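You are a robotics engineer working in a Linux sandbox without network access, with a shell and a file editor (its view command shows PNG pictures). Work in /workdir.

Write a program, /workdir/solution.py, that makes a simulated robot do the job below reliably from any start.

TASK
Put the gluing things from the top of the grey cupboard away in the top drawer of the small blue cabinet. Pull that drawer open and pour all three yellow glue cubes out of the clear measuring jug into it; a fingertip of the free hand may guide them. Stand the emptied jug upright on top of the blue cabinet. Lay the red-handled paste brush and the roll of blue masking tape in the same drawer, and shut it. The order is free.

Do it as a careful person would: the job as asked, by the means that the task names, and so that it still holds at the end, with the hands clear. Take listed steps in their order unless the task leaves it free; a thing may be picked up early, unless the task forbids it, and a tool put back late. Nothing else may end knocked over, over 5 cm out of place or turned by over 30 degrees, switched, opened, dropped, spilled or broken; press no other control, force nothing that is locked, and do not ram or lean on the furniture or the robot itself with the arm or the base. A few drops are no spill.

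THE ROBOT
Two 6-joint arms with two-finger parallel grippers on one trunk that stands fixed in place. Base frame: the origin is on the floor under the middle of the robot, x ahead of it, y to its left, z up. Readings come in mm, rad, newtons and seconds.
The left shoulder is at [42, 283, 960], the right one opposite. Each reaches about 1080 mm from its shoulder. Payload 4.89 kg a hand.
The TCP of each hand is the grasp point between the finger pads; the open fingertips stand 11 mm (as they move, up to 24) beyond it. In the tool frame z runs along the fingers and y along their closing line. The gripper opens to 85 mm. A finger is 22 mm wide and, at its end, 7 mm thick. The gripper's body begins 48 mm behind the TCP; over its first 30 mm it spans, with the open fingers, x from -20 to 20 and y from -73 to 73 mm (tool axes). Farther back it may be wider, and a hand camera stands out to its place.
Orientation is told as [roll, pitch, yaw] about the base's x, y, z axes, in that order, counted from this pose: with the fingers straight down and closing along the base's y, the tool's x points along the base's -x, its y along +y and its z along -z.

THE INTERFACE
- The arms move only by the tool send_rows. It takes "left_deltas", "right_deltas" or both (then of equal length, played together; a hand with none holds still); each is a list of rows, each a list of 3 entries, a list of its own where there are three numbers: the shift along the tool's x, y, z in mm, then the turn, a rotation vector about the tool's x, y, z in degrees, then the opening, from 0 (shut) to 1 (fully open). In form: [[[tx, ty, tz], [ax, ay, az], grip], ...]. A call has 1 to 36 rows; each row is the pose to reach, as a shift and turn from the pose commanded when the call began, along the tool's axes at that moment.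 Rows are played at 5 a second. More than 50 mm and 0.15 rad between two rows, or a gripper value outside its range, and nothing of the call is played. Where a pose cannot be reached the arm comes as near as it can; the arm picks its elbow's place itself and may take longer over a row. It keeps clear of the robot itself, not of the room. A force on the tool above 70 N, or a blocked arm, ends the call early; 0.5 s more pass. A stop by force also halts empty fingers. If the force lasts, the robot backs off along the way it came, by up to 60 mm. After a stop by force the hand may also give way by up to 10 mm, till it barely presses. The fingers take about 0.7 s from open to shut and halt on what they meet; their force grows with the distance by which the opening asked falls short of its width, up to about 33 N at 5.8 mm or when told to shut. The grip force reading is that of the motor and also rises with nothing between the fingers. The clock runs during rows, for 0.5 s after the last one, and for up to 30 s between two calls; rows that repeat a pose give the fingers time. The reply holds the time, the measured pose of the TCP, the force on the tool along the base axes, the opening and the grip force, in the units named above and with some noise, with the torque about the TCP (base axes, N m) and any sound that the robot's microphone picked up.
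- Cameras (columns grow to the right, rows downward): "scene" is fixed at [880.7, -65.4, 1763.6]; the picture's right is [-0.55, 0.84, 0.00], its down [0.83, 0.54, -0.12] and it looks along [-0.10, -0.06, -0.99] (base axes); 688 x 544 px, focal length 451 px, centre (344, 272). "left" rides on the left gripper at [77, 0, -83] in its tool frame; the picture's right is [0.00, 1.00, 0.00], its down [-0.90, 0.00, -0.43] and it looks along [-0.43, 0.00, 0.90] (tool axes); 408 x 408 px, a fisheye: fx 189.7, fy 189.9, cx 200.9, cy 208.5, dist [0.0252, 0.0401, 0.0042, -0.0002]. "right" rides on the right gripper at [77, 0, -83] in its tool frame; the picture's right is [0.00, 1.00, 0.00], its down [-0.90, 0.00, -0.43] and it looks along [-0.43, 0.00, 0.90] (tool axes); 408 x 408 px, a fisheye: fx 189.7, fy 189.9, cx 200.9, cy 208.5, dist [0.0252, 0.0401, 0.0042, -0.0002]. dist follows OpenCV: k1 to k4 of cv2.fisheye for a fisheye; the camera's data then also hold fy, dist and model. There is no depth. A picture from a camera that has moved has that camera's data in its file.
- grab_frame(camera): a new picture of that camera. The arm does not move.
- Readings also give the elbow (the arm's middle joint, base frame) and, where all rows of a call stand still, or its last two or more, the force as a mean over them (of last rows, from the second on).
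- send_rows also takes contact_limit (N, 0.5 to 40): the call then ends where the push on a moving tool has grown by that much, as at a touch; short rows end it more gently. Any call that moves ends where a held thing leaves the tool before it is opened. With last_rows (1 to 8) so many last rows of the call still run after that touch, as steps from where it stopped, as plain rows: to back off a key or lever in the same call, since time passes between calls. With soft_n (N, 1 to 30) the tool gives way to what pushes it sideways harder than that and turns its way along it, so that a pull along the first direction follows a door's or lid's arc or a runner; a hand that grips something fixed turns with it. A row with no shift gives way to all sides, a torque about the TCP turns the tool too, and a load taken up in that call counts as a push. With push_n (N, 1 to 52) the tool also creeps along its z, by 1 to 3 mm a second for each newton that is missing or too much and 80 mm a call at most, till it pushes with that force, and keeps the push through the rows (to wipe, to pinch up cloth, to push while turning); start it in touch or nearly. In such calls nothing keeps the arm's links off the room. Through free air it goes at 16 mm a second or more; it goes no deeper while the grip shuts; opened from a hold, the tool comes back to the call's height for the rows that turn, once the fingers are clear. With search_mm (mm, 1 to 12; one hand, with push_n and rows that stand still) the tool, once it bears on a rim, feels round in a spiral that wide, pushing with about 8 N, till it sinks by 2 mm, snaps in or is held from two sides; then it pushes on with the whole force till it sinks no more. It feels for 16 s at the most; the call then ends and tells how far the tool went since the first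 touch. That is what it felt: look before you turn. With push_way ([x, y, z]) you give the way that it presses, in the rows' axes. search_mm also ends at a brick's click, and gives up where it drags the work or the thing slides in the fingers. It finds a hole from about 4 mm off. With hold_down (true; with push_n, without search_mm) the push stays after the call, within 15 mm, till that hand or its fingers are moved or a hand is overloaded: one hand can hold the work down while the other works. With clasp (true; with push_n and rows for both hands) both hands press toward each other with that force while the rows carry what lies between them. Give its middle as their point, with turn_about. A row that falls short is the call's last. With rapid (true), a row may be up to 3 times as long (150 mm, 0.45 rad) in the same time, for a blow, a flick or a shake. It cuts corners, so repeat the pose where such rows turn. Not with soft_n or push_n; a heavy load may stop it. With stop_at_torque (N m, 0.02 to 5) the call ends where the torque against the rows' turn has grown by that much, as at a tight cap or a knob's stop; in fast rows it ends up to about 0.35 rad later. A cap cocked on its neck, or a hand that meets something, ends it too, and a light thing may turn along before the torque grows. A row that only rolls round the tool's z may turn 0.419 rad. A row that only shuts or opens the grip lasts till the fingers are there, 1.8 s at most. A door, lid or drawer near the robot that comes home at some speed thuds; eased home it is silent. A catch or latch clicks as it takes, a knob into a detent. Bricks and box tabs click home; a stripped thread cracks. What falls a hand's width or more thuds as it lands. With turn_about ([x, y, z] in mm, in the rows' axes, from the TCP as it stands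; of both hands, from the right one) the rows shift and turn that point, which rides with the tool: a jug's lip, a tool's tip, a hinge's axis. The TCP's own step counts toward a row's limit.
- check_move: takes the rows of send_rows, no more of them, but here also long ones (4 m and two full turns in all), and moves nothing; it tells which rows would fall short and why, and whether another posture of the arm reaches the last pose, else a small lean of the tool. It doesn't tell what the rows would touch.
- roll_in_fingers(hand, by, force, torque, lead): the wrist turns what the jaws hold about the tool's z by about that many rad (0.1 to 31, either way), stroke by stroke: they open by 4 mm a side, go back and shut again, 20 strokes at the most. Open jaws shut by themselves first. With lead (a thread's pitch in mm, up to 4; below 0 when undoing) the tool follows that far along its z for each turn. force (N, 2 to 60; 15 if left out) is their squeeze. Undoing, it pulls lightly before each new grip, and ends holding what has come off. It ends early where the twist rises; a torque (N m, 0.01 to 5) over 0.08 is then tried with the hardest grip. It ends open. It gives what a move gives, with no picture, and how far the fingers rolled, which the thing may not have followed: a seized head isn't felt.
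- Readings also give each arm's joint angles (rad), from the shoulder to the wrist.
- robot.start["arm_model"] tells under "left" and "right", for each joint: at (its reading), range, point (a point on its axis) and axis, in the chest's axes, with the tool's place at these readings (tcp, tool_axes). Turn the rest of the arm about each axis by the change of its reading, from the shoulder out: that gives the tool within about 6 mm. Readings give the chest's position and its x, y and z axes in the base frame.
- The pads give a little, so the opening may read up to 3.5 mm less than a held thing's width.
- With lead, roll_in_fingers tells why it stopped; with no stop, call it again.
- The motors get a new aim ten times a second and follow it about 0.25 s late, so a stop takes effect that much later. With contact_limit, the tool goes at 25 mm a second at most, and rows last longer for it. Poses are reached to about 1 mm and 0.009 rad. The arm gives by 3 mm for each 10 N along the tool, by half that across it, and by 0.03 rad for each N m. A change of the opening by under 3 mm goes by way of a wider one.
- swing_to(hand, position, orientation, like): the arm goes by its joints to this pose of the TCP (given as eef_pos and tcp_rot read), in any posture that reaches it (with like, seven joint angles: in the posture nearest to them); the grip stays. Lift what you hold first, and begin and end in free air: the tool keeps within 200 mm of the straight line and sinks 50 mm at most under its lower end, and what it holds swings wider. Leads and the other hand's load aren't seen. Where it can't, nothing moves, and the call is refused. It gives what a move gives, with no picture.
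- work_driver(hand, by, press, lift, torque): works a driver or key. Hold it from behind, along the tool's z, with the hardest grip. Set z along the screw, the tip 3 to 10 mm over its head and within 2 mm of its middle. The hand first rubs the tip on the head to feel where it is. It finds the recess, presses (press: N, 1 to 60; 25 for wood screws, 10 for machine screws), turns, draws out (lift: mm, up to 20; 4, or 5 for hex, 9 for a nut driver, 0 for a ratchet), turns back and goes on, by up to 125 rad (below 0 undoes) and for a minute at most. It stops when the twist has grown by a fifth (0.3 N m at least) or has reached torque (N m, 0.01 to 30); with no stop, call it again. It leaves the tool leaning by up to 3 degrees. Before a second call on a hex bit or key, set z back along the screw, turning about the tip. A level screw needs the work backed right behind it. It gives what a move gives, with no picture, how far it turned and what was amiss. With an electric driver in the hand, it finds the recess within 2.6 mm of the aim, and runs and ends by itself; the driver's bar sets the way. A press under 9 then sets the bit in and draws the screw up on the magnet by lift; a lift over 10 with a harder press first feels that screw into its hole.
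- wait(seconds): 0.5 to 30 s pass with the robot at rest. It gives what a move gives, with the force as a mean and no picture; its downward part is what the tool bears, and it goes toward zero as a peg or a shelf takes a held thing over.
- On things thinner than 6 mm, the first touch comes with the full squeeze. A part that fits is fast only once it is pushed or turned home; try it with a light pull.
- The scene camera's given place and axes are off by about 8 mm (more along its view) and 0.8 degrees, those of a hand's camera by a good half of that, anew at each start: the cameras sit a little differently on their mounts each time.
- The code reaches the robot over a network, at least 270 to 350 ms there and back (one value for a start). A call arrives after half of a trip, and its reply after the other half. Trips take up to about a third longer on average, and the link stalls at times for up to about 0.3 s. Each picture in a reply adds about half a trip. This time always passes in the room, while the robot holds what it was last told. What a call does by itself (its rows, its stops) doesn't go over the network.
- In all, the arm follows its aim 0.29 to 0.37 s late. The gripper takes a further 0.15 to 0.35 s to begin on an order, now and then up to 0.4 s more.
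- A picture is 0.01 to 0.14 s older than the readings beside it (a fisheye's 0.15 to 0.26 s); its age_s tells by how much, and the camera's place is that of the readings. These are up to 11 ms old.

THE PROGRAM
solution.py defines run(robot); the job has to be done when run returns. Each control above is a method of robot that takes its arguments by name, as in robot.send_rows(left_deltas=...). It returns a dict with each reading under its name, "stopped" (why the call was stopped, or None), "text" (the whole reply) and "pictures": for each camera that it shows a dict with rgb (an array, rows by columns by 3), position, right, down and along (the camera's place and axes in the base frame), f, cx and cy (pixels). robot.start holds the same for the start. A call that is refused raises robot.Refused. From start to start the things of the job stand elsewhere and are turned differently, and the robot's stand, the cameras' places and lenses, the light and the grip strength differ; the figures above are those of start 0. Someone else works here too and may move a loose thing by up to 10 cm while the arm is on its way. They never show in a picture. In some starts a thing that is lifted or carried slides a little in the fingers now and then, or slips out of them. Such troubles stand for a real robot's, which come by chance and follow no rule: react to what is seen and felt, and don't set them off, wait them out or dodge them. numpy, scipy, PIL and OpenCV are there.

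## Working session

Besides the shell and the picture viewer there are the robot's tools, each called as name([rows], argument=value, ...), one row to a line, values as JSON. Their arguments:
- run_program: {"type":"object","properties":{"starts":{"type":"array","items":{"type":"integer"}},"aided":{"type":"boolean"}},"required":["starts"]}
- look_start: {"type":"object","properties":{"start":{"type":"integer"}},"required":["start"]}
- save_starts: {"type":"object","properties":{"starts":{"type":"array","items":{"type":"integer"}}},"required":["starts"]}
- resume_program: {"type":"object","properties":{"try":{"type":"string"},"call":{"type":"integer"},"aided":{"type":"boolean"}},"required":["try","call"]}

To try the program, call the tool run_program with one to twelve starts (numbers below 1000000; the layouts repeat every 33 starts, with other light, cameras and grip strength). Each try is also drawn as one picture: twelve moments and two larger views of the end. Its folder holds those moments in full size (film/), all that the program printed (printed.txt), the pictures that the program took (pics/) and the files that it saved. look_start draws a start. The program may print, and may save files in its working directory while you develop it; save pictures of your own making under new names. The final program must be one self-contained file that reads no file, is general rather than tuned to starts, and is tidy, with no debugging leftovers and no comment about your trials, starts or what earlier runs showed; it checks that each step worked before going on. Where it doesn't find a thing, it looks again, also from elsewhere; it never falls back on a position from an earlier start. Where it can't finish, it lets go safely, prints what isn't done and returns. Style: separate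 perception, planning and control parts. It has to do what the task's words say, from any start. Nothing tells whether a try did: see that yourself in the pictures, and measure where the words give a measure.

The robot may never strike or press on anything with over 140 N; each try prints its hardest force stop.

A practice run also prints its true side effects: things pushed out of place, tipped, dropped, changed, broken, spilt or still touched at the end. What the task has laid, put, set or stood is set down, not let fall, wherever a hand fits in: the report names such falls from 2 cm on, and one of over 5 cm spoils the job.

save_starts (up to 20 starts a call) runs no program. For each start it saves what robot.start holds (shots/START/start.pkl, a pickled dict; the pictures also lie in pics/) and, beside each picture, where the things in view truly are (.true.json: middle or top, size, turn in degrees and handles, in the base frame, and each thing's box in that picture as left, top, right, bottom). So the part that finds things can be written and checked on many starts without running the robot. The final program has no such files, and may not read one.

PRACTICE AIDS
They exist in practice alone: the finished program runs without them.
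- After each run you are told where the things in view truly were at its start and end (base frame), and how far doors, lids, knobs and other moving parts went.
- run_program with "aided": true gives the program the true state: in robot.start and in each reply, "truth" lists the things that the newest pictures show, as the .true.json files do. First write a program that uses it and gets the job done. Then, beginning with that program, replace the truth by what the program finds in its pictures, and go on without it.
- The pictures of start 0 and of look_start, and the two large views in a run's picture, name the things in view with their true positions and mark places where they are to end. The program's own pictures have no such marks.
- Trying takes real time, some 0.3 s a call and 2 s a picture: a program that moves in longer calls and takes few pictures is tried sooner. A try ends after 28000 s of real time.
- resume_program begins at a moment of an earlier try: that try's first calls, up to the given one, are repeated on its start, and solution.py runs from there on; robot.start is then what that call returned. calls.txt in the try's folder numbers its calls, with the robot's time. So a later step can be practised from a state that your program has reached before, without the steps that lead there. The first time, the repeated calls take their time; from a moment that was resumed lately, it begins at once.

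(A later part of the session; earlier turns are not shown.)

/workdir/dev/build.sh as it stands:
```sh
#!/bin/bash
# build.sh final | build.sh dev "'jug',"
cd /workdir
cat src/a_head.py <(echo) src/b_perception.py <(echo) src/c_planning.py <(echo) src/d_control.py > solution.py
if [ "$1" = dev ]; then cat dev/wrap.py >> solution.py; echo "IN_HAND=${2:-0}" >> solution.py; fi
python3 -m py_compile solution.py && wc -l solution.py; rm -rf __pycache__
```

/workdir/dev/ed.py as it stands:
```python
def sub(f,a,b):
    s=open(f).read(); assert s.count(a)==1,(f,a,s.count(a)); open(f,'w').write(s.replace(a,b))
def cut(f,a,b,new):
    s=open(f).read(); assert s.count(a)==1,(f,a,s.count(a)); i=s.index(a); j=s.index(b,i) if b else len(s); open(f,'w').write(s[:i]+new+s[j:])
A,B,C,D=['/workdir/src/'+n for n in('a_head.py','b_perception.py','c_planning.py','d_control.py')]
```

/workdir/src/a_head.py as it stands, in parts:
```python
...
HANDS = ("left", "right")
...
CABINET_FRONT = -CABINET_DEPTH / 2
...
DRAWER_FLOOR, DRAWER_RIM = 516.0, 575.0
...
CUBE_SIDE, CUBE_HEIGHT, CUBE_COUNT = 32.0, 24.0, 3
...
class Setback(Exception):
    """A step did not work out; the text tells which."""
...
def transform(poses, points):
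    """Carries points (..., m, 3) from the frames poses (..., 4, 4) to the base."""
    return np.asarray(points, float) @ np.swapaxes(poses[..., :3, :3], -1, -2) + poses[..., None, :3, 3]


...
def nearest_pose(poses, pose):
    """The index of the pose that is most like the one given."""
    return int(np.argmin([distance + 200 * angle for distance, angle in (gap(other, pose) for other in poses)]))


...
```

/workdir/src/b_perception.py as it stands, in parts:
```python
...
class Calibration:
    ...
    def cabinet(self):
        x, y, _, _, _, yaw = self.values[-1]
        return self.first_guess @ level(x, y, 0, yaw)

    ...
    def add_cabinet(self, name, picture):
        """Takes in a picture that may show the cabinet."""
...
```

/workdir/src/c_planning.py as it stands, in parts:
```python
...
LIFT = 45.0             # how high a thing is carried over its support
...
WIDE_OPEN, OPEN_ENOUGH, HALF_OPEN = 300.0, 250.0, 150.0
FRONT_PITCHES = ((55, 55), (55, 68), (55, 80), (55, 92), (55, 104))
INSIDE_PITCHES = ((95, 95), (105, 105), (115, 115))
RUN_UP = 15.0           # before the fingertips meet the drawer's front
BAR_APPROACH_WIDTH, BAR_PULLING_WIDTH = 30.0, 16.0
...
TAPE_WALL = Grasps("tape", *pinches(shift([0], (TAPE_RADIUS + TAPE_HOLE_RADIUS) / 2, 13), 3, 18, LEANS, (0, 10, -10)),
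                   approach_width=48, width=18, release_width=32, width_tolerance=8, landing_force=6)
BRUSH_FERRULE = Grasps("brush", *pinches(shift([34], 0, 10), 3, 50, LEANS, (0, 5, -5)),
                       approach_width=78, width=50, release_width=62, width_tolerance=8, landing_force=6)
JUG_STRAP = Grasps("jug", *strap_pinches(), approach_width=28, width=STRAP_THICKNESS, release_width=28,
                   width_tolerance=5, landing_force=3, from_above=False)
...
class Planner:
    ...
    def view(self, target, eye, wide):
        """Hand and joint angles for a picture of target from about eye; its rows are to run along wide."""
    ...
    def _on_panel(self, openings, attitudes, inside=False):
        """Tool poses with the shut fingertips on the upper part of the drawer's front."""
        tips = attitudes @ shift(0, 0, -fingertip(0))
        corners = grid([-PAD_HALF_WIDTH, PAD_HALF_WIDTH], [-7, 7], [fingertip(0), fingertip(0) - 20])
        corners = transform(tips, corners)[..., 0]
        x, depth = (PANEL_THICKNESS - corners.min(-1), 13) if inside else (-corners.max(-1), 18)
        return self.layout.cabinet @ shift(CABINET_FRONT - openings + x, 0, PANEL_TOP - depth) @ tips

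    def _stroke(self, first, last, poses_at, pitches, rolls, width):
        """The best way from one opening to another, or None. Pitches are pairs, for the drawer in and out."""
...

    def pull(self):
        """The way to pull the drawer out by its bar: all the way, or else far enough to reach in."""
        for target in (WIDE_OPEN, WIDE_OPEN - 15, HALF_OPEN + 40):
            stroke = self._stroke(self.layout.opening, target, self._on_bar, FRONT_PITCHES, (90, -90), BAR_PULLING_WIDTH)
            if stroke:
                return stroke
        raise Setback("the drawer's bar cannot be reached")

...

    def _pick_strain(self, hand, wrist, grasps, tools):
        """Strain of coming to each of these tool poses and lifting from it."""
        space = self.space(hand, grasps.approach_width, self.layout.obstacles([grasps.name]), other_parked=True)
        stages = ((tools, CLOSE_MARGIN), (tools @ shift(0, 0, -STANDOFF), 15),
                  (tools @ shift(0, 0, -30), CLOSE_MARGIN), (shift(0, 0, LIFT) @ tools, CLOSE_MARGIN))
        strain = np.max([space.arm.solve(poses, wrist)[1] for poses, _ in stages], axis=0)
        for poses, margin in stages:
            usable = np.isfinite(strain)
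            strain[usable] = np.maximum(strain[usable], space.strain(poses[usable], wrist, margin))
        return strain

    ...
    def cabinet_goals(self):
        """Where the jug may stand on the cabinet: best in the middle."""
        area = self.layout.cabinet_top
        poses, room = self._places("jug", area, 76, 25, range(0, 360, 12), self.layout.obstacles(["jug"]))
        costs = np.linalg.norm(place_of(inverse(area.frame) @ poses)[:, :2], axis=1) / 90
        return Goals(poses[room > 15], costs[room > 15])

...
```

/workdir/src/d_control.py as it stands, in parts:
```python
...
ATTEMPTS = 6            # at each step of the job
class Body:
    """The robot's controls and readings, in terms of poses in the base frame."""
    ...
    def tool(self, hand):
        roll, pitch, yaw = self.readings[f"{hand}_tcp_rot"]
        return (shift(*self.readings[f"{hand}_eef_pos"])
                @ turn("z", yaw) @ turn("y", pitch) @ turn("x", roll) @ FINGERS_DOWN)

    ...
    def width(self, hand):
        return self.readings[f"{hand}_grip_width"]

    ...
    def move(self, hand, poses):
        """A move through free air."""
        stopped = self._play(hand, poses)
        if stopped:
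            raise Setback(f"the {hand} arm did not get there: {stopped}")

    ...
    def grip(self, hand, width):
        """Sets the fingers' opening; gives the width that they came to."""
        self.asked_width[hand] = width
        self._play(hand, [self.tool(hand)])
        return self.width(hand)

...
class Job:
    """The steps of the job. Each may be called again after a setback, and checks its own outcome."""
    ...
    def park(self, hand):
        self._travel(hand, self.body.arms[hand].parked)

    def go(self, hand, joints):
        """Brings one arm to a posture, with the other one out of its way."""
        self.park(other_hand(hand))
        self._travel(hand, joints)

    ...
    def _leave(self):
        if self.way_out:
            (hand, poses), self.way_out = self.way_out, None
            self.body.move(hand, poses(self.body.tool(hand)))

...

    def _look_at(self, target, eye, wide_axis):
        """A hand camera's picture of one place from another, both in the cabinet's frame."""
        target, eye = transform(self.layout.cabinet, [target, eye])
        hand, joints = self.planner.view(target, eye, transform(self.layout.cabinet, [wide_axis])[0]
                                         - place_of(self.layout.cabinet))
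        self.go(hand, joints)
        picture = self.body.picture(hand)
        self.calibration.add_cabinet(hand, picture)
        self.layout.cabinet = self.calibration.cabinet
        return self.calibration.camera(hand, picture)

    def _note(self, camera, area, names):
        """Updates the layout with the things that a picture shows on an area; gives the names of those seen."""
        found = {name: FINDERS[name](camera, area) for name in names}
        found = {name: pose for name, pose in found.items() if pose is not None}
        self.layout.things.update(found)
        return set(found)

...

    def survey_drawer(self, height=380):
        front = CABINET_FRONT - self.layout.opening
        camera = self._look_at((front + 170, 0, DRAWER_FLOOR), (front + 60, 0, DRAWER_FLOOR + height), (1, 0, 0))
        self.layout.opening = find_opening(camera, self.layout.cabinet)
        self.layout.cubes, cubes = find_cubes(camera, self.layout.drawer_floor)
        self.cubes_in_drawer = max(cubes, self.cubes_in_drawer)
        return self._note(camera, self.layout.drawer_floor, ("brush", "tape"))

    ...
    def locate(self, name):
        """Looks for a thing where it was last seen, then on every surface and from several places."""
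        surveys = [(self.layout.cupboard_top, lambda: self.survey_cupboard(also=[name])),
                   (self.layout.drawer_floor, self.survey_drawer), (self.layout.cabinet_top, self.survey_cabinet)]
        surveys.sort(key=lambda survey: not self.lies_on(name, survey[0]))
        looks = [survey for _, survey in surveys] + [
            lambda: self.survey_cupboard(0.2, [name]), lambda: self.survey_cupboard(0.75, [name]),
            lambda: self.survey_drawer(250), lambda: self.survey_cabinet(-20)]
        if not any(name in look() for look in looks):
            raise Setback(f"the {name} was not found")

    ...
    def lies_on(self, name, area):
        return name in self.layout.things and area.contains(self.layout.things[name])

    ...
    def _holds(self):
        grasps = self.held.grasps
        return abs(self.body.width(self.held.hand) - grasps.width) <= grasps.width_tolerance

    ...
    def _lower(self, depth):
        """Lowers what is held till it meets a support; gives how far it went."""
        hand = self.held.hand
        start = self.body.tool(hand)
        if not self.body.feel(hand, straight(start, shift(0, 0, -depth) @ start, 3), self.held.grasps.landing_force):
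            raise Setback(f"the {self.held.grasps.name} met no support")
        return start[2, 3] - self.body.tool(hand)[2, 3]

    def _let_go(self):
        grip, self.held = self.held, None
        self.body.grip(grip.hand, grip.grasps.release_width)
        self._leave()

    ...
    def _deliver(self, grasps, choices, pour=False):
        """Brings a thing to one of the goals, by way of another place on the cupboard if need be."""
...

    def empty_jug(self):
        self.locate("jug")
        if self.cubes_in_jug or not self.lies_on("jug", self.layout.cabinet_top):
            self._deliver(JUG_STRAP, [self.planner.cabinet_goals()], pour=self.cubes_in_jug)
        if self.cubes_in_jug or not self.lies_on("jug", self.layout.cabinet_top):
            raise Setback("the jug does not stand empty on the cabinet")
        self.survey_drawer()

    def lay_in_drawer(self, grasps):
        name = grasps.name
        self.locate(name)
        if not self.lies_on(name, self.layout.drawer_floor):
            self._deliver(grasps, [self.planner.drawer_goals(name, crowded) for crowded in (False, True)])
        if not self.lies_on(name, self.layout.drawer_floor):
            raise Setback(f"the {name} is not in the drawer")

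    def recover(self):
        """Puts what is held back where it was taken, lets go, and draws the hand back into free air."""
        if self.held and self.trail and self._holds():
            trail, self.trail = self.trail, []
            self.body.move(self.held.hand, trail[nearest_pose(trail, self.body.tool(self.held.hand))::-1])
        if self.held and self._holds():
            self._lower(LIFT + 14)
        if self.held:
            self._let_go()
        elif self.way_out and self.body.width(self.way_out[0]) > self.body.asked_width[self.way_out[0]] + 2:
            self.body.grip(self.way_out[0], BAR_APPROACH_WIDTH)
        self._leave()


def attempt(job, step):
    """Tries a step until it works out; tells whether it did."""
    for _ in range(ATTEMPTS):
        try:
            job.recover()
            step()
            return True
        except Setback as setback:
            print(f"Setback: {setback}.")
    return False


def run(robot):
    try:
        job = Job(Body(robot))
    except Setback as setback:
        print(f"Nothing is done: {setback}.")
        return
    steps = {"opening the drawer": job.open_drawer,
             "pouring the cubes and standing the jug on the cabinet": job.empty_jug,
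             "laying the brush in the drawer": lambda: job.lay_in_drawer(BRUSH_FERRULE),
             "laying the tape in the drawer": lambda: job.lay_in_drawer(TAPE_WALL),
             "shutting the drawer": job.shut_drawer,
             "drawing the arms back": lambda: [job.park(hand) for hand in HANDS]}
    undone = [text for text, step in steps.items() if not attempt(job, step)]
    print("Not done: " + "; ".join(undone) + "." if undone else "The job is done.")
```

```bash
cd /workdir && python3 - <<'EOF'
exec(open('/workdir/dev/ed.py').read())
cut(C,"    def pull(self):","    def _pick_strain(",'''    def _push_from(self, opening):
        return self._stroke(opening + RUN_UP, 0, self._on_panel, FRONT_PITCHES, (0, 90, 180, -90), 0)

    def pull(self):
        """The way to pull the drawer out by its bar: all the way, or else far enough to reach in."""
        for target in (WIDE_OPEN, WIDE_OPEN - 15, HALF_OPEN + 40):
            stroke = self._stroke(self.layout.opening, target, self._on_bar, FRONT_PITCHES, (90, -90), BAR_PULLING_WIDTH)
            if stroke and self._push_from(target + 4):
                return stroke
        raise Setback("the drawer's bar cannot be reached")

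    def hook(self):
        """The way to pull the half-open drawer farther out from within."""
        for target in (WIDE_OPEN, WIDE_OPEN - 15, OPEN_ENOUGH + 10):
            stroke = self._stroke(self.layout.opening - RUN_UP, target, lambda *way: self._on_panel(*way, inside=True),
                                  INSIDE_PITCHES, (90, -90), 0)
            if stroke and self._push_from(target + 4):
                return stroke
        raise Setback("the drawer cannot be drawn farther out")

    def push(self):
        """The way to push the drawer shut."""
        stroke = self._push_from(self.layout.opening)
        if stroke is None:
            raise Setback("the drawer's front cannot be reached")
        return stroke

''')
cut(D,"    def _look_at(","    def _note(",'''    def _look_at(self, target, eye, wide):
        """A hand camera's picture of target from about eye, its rows along wide; all in the cabinet's frame."""
        target, eye = transform(self.layout.cabinet, [target, eye])
        hand, joints = self.planner.view(target, eye, self.layout.cabinet[:3, :3] @ wide)
        self.go(hand, joints)
        picture = self.body.picture(hand)
        self.calibration.add_cabinet(hand, picture)
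        self.layout.cabinet = self.calibration.cabinet
        return self.calibration.camera(hand, picture)

''')
cut(D,"    def empty_jug(self):","    def lay_in_drawer(",'''    def empty_jug(self):
        self.locate("jug")
        if self.cubes_in_jug or not self.lies_on("jug", self.layout.cabinet_top):
            self._deliver(JUG_STRAP, [self.planner.cabinet_goals()], pour=self.cubes_in_jug)
        if self.cubes_in_jug or not self.lies_on("jug", self.layout.cabinet_top):
            raise Setback("the jug does not stand empty on the cabinet")

    def count_cubes(self):
        """Looks into the drawer, from farther forward too, till all the cubes have been seen there."""
        for lead in (60, -40):
            if self.cubes_in_drawer < CUBE_COUNT:
                self.survey_drawer(lead=lead)
''')
sub(D,'''    def survey_drawer(self, height=380):
        front = CABINET_FRONT - self.layout.opening
        camera = self._look_at((front + 170, 0, DRAWER_FLOOR), (front + 60, 0, DRAWER_FLOOR + height), (1, 0, 0))''','''    def survey_drawer(self, x=60, height=380):
        front = CABINET_FRONT - self.layout.opening
        camera = self._look_at((front + 170, 0, DRAWER_FLOOR), (front + x, 0, DRAWER_FLOOR + height), (1, 0, 0))''')
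sub(D,"lambda: self.survey_drawer(250)","lambda: self.survey_drawer(0, 250)")
cut(D,"    def count_cubes(self):","    def lay_in_drawer(",'''    def count_cubes(self):
        for x, height in ((60, 380), (0, 250), (150, 300)):
            self.survey_drawer(x, height)
            if self.cubes_in_drawer >= CUBE_COUNT:
                return
        raise Setback(f"only {self.cubes_in_drawer} of the cubes are seen in the drawer")

''')
cut(D,"    def recover(self):",None,'''    def recover(self):
        """Puts what is held back where it was taken, lets go, and draws the hand back into free air."""
        if self.held and self.trail and self._holds():
            self.body.move(self.held.hand, self.trail[nearest_pose(self.trail, self.body.tool(self.held.hand))::-1])
        self.trail = []
        if self.held and self._holds():
            self._lower(LIFT + 14)
        if self.held:
            self._let_go()
        elif self.way_out and self.body.width(self.way_out[0]) > self.body.asked_width[self.way_out[0]] + 2:
            self.body.grip(self.way_out[0], BAR_APPROACH_WIDTH)
        self._leave()

    def withdraw(self):
        for hand in HANDS:
            self.park(hand)


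def attempt(job, step, times=ATTEMPTS):
    """Tries a step until it works out; tells whether it did."""
    for _ in range(times):
        try:
            job.recover()
            step()
            return True
        except Setback as setback:
            print(f"Setback: {setback}.")
    return False


def put_away(job):
    """Does the job; gives what is left undone."""
    if not attempt(job, job.open_drawer):
        return ["opening the drawer, and so all the rest"]
    steps = {"emptying the jug and standing it on the cabinet": (job.empty_jug, ATTEMPTS),
             "getting all the cubes into the drawer": (job.count_cubes, 1),
             "laying the brush in the drawer": (lambda: job.lay_in_drawer(BRUSH_FERRULE), ATTEMPTS),
             "laying the tape in the drawer": (lambda: job.lay_in_drawer(TAPE_WALL), ATTEMPTS)}
    undone = list(steps)
    for _ in range(2):
        undone = [text for text in undone if not attempt(job, *steps[text])]
    return undone if attempt(job, job.shut_drawer) else undone + ["shutting the drawer"]


def run(robot):
    try:
        job = Job(Body(robot))
    except Setback as setback:
        print(f"Nothing is done: {setback}.")
        return
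    undone = put_away(job)
    if not attempt(job, job.withdraw):
        undone.append("drawing the hands clear")
    print("Not done: " + "; ".join(undone) + "." if undone else "The job is done.")
''')
EOF
dev/build.sh dev 1
```

```text
1951 solution.py
```

run_program(starts=[5,24,6,8,13,26,28,30,31,16,25,20], aided=true)

```text
start 5: the program ran to its end; ended at 496 s after 141 calls; force stops 0; side effects: none; picture: runs/012_start5/film.png
truly, at the start (base frame, mm): top drawer middle [713.0, 120.0, 537.0], slid to 0.0 (shut 0.0, open 315.0); measuring jug middle [720.0, -317.0, 872.0], turned -90.0 degrees; jelly glue cube middle [708.0, -282.0, 816.0], turned 90.0 degrees; jelly glue cube middle [708.0, -322.0, 816.0], turned 90.0 degrees; jelly glue cube middle [744.0, -302.0, 816.0], turned 90.0 degrees; drawer cabinet top top [795.0, 120.0, 620.0], turned -90.0 degrees; paste brush middle [677.0, -625.0, 808.0], turned 49.0 degrees; masking tape middle [882.0, -452.0, 812.0], turned -97.0 degrees
truly, at the end (base frame, mm): top drawer middle [713.0, 120.0, 537.0], slid to -0.0 (shut 0.0, open 315.0); measuring jug middle [796.0, 126.0, 692.0], turned -99.0 degrees; drawer cabinet top top [795.0, 120.0, 620.0], turned -90.0 degrees
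truly, parts that move: top drawer slides from 0 (shut) to 315 (open) mm: 0 at the start, 0 to 305.2 on the way, -0 at the end; second drawer slides from 0 (shut) to 315 (open) mm: 0 at the start, 0 to 0 on the way, 0 at the end; third drawer slides from 0 (shut) to 315 (open) mm: 0 at the start, 0 to 0 on the way, 0 at the end; fourth drawer slides from 0 (shut) to 315 (open) mm: 0 at the start, 0 to 0 on the way, 0 at the end; left low cupboard door turns from 0 (shut) to 108 (open) degrees: 0 at the start, 0 to 0 on the way, 0 at the end; fifth drawer slides from 0 (shut) to 315 (open) mm: 0 at the start, 0 to 0 on the way, 0 at the end; right low cupboard door turns from 0 (shut) to 108 (open) degrees: 0 at the start, 0 to 0 on the way, 0 at the end
The job is done.

start 24: the program ran to its end; ended at 1445 s after 367 calls; force stops 0; side effects: none; picture: runs/012_start24/film.png
truly, at the start (base frame, mm): top drawer middle [663.0, 170.0, 537.0], slid to 0.0 (shut 0.0, open 315.0); measuring jug middle [670.0, -178.0, 872.0], turned -90.0 degrees; jelly glue cube middle [658.0, -143.0, 816.0], turned 90.0 degrees; jelly glue cube middle [658.0, -183.0, 816.0], turned 90.0 degrees; jelly glue cube middle [694.0, -163.0, 816.0], turned 90.0 degrees; drawer cabinet top top [745.0, 170.0, 620.0], turned -90.0 degrees; paste brush middle [625.0, -374.0, 808.0], turned 31.0 degrees; masking tape middle [841.0, -157.0, 812.0], turned 136.0 degrees
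truly, at the end (base frame, mm): top drawer middle [663.0, 170.0, 537.0], slid to -0.0 (shut 0.0, open 315.0); measuring jug middle [731.0, 176.0, 692.0], turned 148.0 degrees; jelly glue cube middle [634.0, 125.0, 544.0], turned -89.0 degrees; jelly glue cube middle [625.0, 91.0, 537.0], turned -98.0 degrees; jelly glue cube middle [583.0, 126.0, 531.0], turned 155.0 degrees; drawer cabinet top top [745.0, 170.0, 620.0], turned -90.0 degrees; paste brush middle [727.0, 155.0, 524.0], turned 32.0 degrees; masking tape middle [633.0, 196.0, 528.0], turned 136.0 degrees
truly, parts that move: top drawer slides from 0 (shut) to 315 (open) mm: 0 at the start, 0 to 305.3 on the way, -0 at the end; second drawer slides from 0 (shut) to 315 (open) mm: 0 at the start, 0 to 0 on the way, 0 at the end; third drawer slides from 0 (shut) to 315 (open) mm: 0 at the start, 0 to 0 on the way, 0 at the end; fourth drawer slides from 0 (shut) to 315 (open) mm: 0 at the start, 0 to 0 on the way, 0 at the end; left low cupboard door turns from 0 (shut) to 108 (open) degrees: 0 at the start, 0 to 0 on the way, 0 at the end; fifth drawer slides from 0 (shut) to 315 (open) mm: 0 at the start, 0 to 0 on the way, 0 at the end
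Setback: the jug is no longer where it was.
Setback: the jug is no longer where it was.
Setback: the jug is no longer where it was.
Setback: the jug is no longer where it was.
Setback: the jug is no longer where it was.
Setback: the jug is no longer where it was.
Setback: the left arm did not get there: it fell short.
Setback: the jug is no longer where it was.
The job is done.

start 6: the program ran to its end; ended at 420 s after 127 calls; force stops 0; side effects: none; picture: runs/012_start6/film.png
truly, at the start (base frame, mm): top drawer middle [763.0, -30.0, 537.0], slid to 0.0 (shut 0.0, open 315.0); measuring jug middle [840.0, -415.0, 872.0], turned -90.0 degrees; jelly glue cube middle [828.0, -380.0, 816.0], turned 90.0 degrees; jelly glue cube middle [828.0, -420.0, 816.0], turned 90.0 degrees; jelly glue cube middle [864.0, -400.0, 816.0], turned 90.0 degrees; drawer cabinet top top [845.0, -30.0, 620.0], turned -90.0 degrees; paste brush middle [735.0, -801.0, 808.0], turned -138.0 degrees; masking tape middle [993.0, -519.0, 812.0], turned -78.0 degrees
truly, at the end (base frame, mm): top drawer middle [763.0, -30.0, 537.0], slid to -0.0 (shut 0.0, open 315.0); measuring jug middle [841.0, -44.0, 692.0], turned -109.0 degrees; drawer cabinet top top [845.0, -30.0, 620.0], turned -90.0 degrees
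truly, parts that move: top drawer slides from 0 (shut) to 315 (open) mm: 0 at the start, 0 to 298.5 on the way, -0 at the end; second drawer slides from 0 (shut) to 315 (open) mm: 0 at the start, 0 to 0 on the way, 0 at the end; third drawer slides from 0 (shut) to 315 (open) mm: 0 at the start, 0 to 0 on the way, 0 at the end; fourth drawer slides from 0 (shut) to 315 (open) mm: 0 at the start, 0 to 0 on the way, 0 at the end; left low cupboard door turns from 0 (shut) to 108 (open) degrees: 0 at the start, 0 to 0 on the way, 0 at the end; fifth drawer slides from 0 (shut) to 315 (open) mm: 0 at the start, 0 to 0 on the way, 0 at the end; right low cupboard door turns from 0 (shut) to 108 (open) degrees: 0 at the start, 0 to 0 on the way, 0 at the end
The job is done.

start 8: the program ran to its end; ended at 431 s after 130 calls; force stops 0; side effects: none; picture: runs/012_start8/film.png
truly, at the start (base frame, mm): top drawer middle [863.0, 220.0, 537.0], slid to 0.0 (shut 0.0, open 315.0); measuring jug middle [914.0, -165.0, 872.0], turned -90.0 degrees; jelly glue cube middle [902.0, -130.0, 816.0], turned 90.0 degrees; jelly glue cube middle [902.0, -170.0, 816.0], turned 90.0 degrees; jelly glue cube middle [938.0, -150.0, 816.0], turned 90.0 degrees; drawer cabinet top top [945.0, 220.0, 620.0], turned -90.0 degrees; paste brush middle [900.0, -478.0, 808.0], turned -130.0 degrees; masking tape middle [1090.0, -470.0, 812.0], turned 138.0 degrees
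truly, at the end (base frame, mm): top drawer middle [863.0, 220.0, 537.0], slid to -0.0 (shut 0.0, open 315.0); measuring jug middle [842.0, 184.0, 692.0], turned -98.0 degrees; jelly glue cube middle [844.0, 208.0, 527.0], turned 107.0 degrees; jelly glue cube middle [863.0, 240.0, 531.0], turned 111.0 degrees; jelly glue cube middle [805.0, 230.0, 531.0], turned 174.0 degrees; drawer cabinet top top [945.0, 220.0, 620.0], turned -90.0 degrees
truly, parts that move: top drawer slides from 0 (shut) to 315 (open) mm: 0 at the start, 0 to 302.7 on the way, -0 at the end; second drawer slides from 0 (shut) to 315 (open) mm: 0 at the start, 0 to 0 on the way, 0 at the end; third drawer slides from 0 (shut) to 315 (open) mm: 0 at the start, 0 to 0 on the way, 0 at the end; fourth drawer slides from 0 (shut) to 315 (open) mm: 0 at the start, 0 to 0 on the way, 0 at the end; fifth drawer slides from 0 (shut) to 315 (open) mm: 0 at the start, 0 to 0 on the way, 0 at the end; left low cupboard door turns from 0 (shut) to 108 (open) degrees: 0 at the start, 0 to 0 on the way, 0 at the end; right low cupboard door turns from 0 (shut) to 108 (open) degrees: 0 at the start, 0 to 0 on the way, 0 at the end
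The job is done.

start 13: the program ran to its end; ended at 493 s after 144 calls; force stops 0; side effects: none; picture: runs/012_start13/film.png
truly, at the start (base frame, mm): top drawer middle [863.0, -30.0, 537.0], slid to 0.0 (shut 0.0, open 315.0); measuring jug middle [836.0, -415.0, 872.0], turned -90.0 degrees; jelly glue cube middle [824.0, -380.0, 816.0], turned 90.0 degrees; jelly glue cube middle [824.0, -420.0, 816.0], turned 90.0 degrees; jelly glue cube middle [860.0, -400.0, 816.0], turned 90.0 degrees; drawer cabinet top top [945.0, -30.0, 620.0], turned -90.0 degrees; paste brush middle [969.0, -709.0, 808.0], turned -177.0 degrees; masking tape middle [1056.0, -356.0, 812.0], turned -1.0 degrees
truly, at the end (base frame, mm): top drawer middle [863.0, -30.0, 537.0], slid to -0.0 (shut 0.0, open 315.0); measuring jug middle [961.0, 17.0, 692.0], turned -107.0 degrees; drawer cabinet top top [945.0, -30.0, 620.0], turned -90.0 degrees
truly, parts that move: top drawer slides from 0 (shut) to 315 (open) mm: 0 at the start, 0 to 296.3 on the way, -0 at the end; second drawer slides from 0 (shut) to 315 (open) mm: 0 at the start, 0 to 0 on the way, 0 at the end; third drawer slides from 0 (shut) to 315 (open) mm: 0 at the start, 0 to 0 on the way, 0 at the end; fourth drawer slides from 0 (shut) to 315 (open) mm: 0 at the start, 0 to 0 on the way, 0 at the end; left low cupboard door turns from 0 (shut) to 108 (open) degrees: 0 at the start, 0 to 0 on the way, 0 at the end; fifth drawer slides from 0 (shut) to 315 (open) mm: 0 at the start, 0 to 0 on the way, 0 at the end
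The job is done.

start 26: the program ran to its end; ended at 499 s after 133 calls; force stops 0; side effects: none; picture: runs/012_start26/film.png
truly, at the start (base frame, mm): top drawer middle [631.0, 306.0, 537.0], slid to 0.0 (shut 0.0, open 315.0); measuring jug middle [886.0, 62.0, 872.0], turned -45.0 degrees; jelly glue cube middle [853.0, 78.0, 816.0], turned 135.0 degrees; jelly glue cube middle [881.0, 49.0, 816.0], turned 135.0 degrees; jelly glue cube middle [892.0, 89.0, 816.0], turned 135.0 degrees; drawer cabinet top top [689.0, 364.0, 620.0], turned -45.0 degrees; paste brush middle [1029.0, -111.0, 808.0], turned -180.0 degrees; masking tape middle [995.0, 241.0, 812.0], turned 178.0 degrees
truly, at the end (base frame, mm): top drawer middle [631.0, 306.0, 537.0], slid to -0.0 (shut 0.0, open 315.0); measuring jug middle [706.0, 356.0, 692.0], turned -45.0 degrees; drawer cabinet top top [689.0, 364.0, 620.0], turned -45.0 degrees
truly, parts that move: top drawer slides from 0 (shut) to 315 (open) mm: 0 at the start, 0 to 300.1 on the way, -0 at the end; second drawer slides from 0 (shut) to 315 (open) mm: 0 at the start, 0 to 0 on the way, 0 at the end; third drawer slides from 0 (shut) to 315 (open) mm: 0 at the start, 0 to 0 on the way, 0 at the end; left low cupboard door turns from 0 (shut) to 108 (open) degrees: 0 at the start, 0 to 0 on the way, 0 at the end; fourth drawer slides from 0 (shut) to 315 (open) mm: 0 at the start, 0 to 0 on the way, 0 at the end; fifth drawer slides from 0 (shut) to 315 (open) mm: 0 at the start, 0 to 0 on the way, 0 at the end
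The job is done.

start 28: the program ran to its end; ended at 532 s after 153 calls; force stops 0; side effects: none; picture: runs/012_start28/film.png
truly, at the start (base frame, mm): top drawer middle [913.0, 320.0, 537.0], slid to 0.0 (shut 0.0, open 315.0); measuring jug middle [920.0, -104.0, 872.0], turned -90.0 degrees; jelly glue cube middle [908.0, -69.0, 816.0], turned 90.0 degrees; jelly glue cube middle [908.0, -109.0, 816.0], turned 90.0 degrees; jelly glue cube middle [944.0, -89.0, 816.0], turned 90.0 degrees; drawer cabinet top top [995.0, 320.0, 620.0], turned -90.0 degrees; paste brush middle [906.0, -455.0, 808.0], turned -177.0 degrees; masking tape middle [1083.0, -331.0, 812.0], turned 163.0 degrees
truly, at the end (base frame, mm): top drawer middle [913.0, 320.0, 537.0], slid to -0.0 (shut 0.0, open 315.0); measuring jug middle [988.0, 306.0, 692.0], turned -110.0 degrees; drawer cabinet top top [995.0, 320.0, 620.0], turned -90.0 degrees
truly, parts that move: top drawer slides from 0 (shut) to 315 (open) mm: 0 at the start, 0 to 300.2 on the way, -0 at the end; second drawer slides from 0 (shut) to 315 (open) mm: 0 at the start, 0 to 0 on the way, 0 at the end; third drawer slides from 0 (shut) to 315 (open) mm: 0 at the start, 0 to 0 on the way, 0 at the end; fourth drawer slides from 0 (shut) to 315 (open) mm: 0 at the start, 0 to 0 on the way, 0 at the end; left low cupboard door turns from 0 (shut) to 108 (open) degrees: 0 at the start, 0 to 0 on the way, 0 at the end; fifth drawer slides from 0 (shut) to 315 (open) mm: 0 at the start, 0 to 0 on the way, 0 at the end
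The job is done.

start 30: the program ran to its end; ended at 491 s after 132 calls; force stops 0; side effects: none; picture: runs/012_start30/film.png
truly, at the start (base frame, mm): top drawer middle [763.0, 370.0, 537.0], slid to 0.0 (shut 0.0, open 315.0); measuring jug middle [770.0, -71.0, 872.0], turned -90.0 degrees; jelly glue cube middle [758.0, -36.0, 816.0], turned 90.0 degrees; jelly glue cube middle [758.0, -76.0, 816.0], turned 90.0 degrees; jelly glue cube middle [794.0, -56.0, 816.0], turned 90.0 degrees; drawer cabinet top top [845.0, 370.0, 620.0], turned -90.0 degrees; paste brush middle [689.0, -330.0, 808.0], turned 80.0 degrees; masking tape middle [880.0, -383.0, 812.0], turned 15.0 degrees
truly, at the end (base frame, mm): top drawer middle [763.0, 370.0, 537.0], slid to -0.0 (shut 0.0, open 315.0); measuring jug middle [831.0, 374.0, 692.0], turned 170.0 degrees; drawer cabinet top top [845.0, 370.0, 620.0], turned -90.0 degrees
truly, parts that move: top drawer slides from 0 (shut) to 315 (open) mm: 0 at the start, 0 to 301.6 on the way, -0 at the end; second drawer slides from 0 (shut) to 315 (open) mm: 0 at the start, 0 to 0 on the way, 0 at the end; third drawer slides from 0 (shut) to 315 (open) mm: 0 at the start, 0 to 0 on the way, 0 at the end; left low cupboard door turns from 0 (shut) to 108 (open) degrees: 0 at the start, 0 to 0 on the way, 0 at the end; fourth drawer slides from 0 (shut) to 315 (open) mm: 0 at the start, 0 to 0 on the way, 0 at the end; fifth drawer slides from 0 (shut) to 315 (open) mm: 0 at the start, 0 to 0 on the way, 0 at the end; right low cupboard door turns from 0 (shut) to 108 (open) degrees: 0 at the start, 0 to 0 on the way, 0 at the end
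The job is done.

start 31: the program ran to its end; ended at 572 s after 175 calls; force stops 0; side effects: none; picture: runs/012_start31/film.png
truly, at the start (base frame, mm): top drawer middle [730.0, -349.0, 537.0], slid to 0.0 (shut 0.0, open 315.0); measuring jug middle [484.0, -646.0, 872.0], turned -135.0 degrees; jelly glue cube middle [500.0, -613.0, 816.0], turned 45.0 degrees; jelly glue cube middle [472.0, -641.0, 816.0], turned 45.0 degrees; jelly glue cube middle [511.0, -653.0, 816.0], turned 45.0 degrees; drawer cabinet top top [788.0, -407.0, 620.0], turned -135.0 degrees; paste brush middle [257.0, -789.0, 808.0], turned 113.0 degrees; masking tape middle [595.0, -788.0, 812.0], turned -99.0 degrees
truly, at the end (base frame, mm): top drawer middle [730.0, -349.0, 537.0], slid to -0.0 (shut 0.0, open 315.0); measuring jug middle [795.0, -393.0, 692.0], turned 70.0 degrees; jelly glue cube middle [785.0, -505.0, 531.0], turned -34.0 degrees; jelly glue cube middle [859.0, -485.0, 531.0], turned -48.0 degrees; jelly glue cube middle [782.0, -437.0, 527.0], turned -145.0 degrees; drawer cabinet top top [788.0, -407.0, 620.0], turned -135.0 degrees; masking tape middle [686.0, -355.0, 528.0], turned -28.0 degrees
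truly, parts that move: top drawer slides from 0 (shut) to 315 (open) mm: 0 at the start, 0 to 299.6 on the way, -0 at the end; second drawer slides from 0 (shut) to 315 (open) mm: 0 at the start, 0 to 0 on the way, 0 at the end; third drawer slides from 0 (shut) to 315 (open) mm: 0 at the start, 0 to 0 on the way, 0 at the end; fourth drawer slides from 0 (shut) to 315 (open) mm: 0 at the start, 0 to 0 on the way, 0 at the end; left low cupboard door turns from 0 (shut) to 108 (open) degrees: 0 at the start, 0 to 0 on the way, 0 at the end; fifth drawer slides from 0 (shut) to 315 (open) mm: 0 at the start, 0 to 0 on the way, 0 at the end; right low cupboard door turns from 0 (shut) to 108 (open) degrees: 0 at the start, 0 to 0 on the way, 0 at the end
Setback: the jug is no longer where it was.
Setback: the brush is no longer where it was.
Setback: the right arm did not get there: stopped in row 4 (right hand): the held thing left the tool; the commanded pose is now the measured one.
The job is done.

start 16: the program ran to its end; ended at 481 s after 136 calls; force stops 0; side effects: none; picture: runs/012_start16/film.png
truly, at the start (base frame, mm): top drawer middle [912.0, 320.0, 537.0], slid to 0.0 (shut 0.0, open 315.0); measuring jug middle [920.0, 3.0, 872.0], turned -90.0 degrees; jelly glue cube middle [908.0, 37.0, 816.0], turned 90.0 degrees; jelly glue cube middle [908.0, -3.0, 816.0], turned 90.0 degrees; jelly glue cube middle [944.0, 17.0, 816.0], turned 90.0 degrees; drawer cabinet top top [995.0, 320.0, 620.0], turned -90.0 degrees; paste brush middle [868.0, -291.0, 808.0], turned -86.0 degrees; masking tape middle [1037.0, -341.0, 812.0], turned 44.0 degrees
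truly, at the end (base frame, mm): top drawer middle [912.0, 320.0, 537.0], slid to -0.0 (shut 0.0, open 315.0); measuring jug middle [987.0, 308.0, 692.0], turned -108.0 degrees; drawer cabinet top top [995.0, 320.0, 620.0], turned -90.0 degrees
truly, parts that move: top drawer slides from 0 (shut) to 315 (open) mm: 0 at the start, 0 to 300.8 on the way, -0 at the end; second drawer slides from 0 (shut) to 315 (open) mm: 0 at the start, 0 to 0 on the way, 0 at the end; third drawer slides from 0 (shut) to 315 (open) mm: 0 at the start, 0 to 0 on the way, 0 at the end; fourth drawer slides from 0 (shut) to 315 (open) mm: 0 at the start, 0 to 0 on the way, 0 at the end; left low cupboard door turns from 0 (shut) to 108 (open) degrees: 0 at the start, 0 to 0 on the way, 0 at the end; fifth drawer slides from 0 (shut) to 315 (open) mm: 0 at the start, 0 to 0 on the way, 0 at the end; right low cupboard door turns from 0 (shut) to 108 (open) degrees: 0 at the start, 0 to 0 on the way, 0 at the end
Setback: the tape is no longer where it was.
The job is done.

start 25: the program ran to its end; ended at 401 s after 121 calls; force stops 0; side effects: none; picture: runs/012_start25/film.png
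truly, at the start (base frame, mm): top drawer middle [765.0, -455.0, 537.0], slid to 0.0 (shut 0.0, open 315.0); measuring jug middle [527.0, -760.0, 872.0], turned -135.0 degrees; jelly glue cube middle [543.0, -727.0, 816.0], turned 45.0 degrees; jelly glue cube middle [515.0, -755.0, 816.0], turned 45.0 degrees; jelly glue cube middle [554.0, -767.0, 816.0], turned 45.0 degrees; drawer cabinet top top [824.0, -513.0, 620.0], turned -135.0 degrees; paste brush middle [370.0, -825.0, 808.0], turned -29.0 degrees; masking tape middle [471.0, -1040.0, 812.0], turned -101.0 degrees
truly, at the end (base frame, mm): top drawer middle [765.0, -455.0, 537.0], slid to -0.0 (shut 0.0, open 315.0); measuring jug middle [813.0, -516.0, 692.0], turned -126.0 degrees; jelly glue cube middle [793.0, -410.0, 531.0], turned -44.0 degrees; drawer cabinet top top [824.0, -513.0, 620.0], turned -135.0 degrees
truly, parts that move: top drawer slides from 0 (shut) to 315 (open) mm: 0 at the start, 0 to 300.8 on the way, -0 at the end; second drawer slides from 0 (shut) to 315 (open) mm: 0 at the start, 0 to 0 on the way, 0 at the end; third drawer slides from 0 (shut) to 315 (open) mm: 0 at the start, 0 to 0 on the way, 0 at the end; fourth drawer slides from 0 (shut) to 315 (open) mm: 0 at the start, 0 to 0 on the way, 0 at the end; left low cupboard door turns from 0 (shut) to 108 (open) degrees: 0 at the start, 0 to 0 on the way, 0 at the end; fifth drawer slides from 0 (shut) to 315 (open) mm: 0 at the start, 0 to 0 on the way, 0 at the end
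The job is done.

start 20: the program ran to its end; ended at 463 s after 137 calls; force stops 0; side effects: none; picture: runs/012_start20/film.png
truly, at the start (base frame, mm): top drawer middle [763.0, 220.0, 537.0], slid to 0.0 (shut 0.0, open 315.0); measuring jug middle [770.0, -112.0, 872.0], turned -90.0 degrees; jelly glue cube middle [758.0, -77.0, 816.0], turned 90.0 degrees; jelly glue cube middle [758.0, -117.0, 816.0], turned 90.0 degrees; jelly glue cube middle [794.0, -97.0, 816.0], turned 90.0 degrees; drawer cabinet top top [845.0, 220.0, 620.0], turned -90.0 degrees; paste brush middle [811.0, -449.0, 808.0], turned -36.0 degrees; masking tape middle [971.0, -262.0, 812.0], turned 127.0 degrees
truly, at the end (base frame, mm): top drawer middle [763.0, 220.0, 537.0], slid to -0.0 (shut 0.0, open 315.0); measuring jug middle [855.0, 212.0, 692.0], turned -70.0 degrees; drawer cabinet top top [845.0, 220.0, 620.0], turned -90.0 degrees
truly, parts that move: top drawer slides from 0 (shut) to 315 (open) mm: 0 at the start, 0 to 297.9 on the way, -0 at the end; second drawer slides from 0 (shut) to 315 (open) mm: 0 at the start, 0 to 0 on the way, 0 at the end; left low cupboard door turns from 0 (shut) to 108 (open) degrees: 0 at the start, 0 to 0 on the way, 0 at the end; third drawer slides from 0 (shut) to 315 (open) mm: 0 at the start, 0 to 0 on the way, 0 at the end; fourth drawer slides from 0 (shut) to 315 (open) mm: 0 at the start, 0 to 0 on the way, 0 at the end; fifth drawer slides from 0 (shut) to 315 (open) mm: 0 at the start, 0 to 0 on the way, 0 at the end
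The job is done.
```

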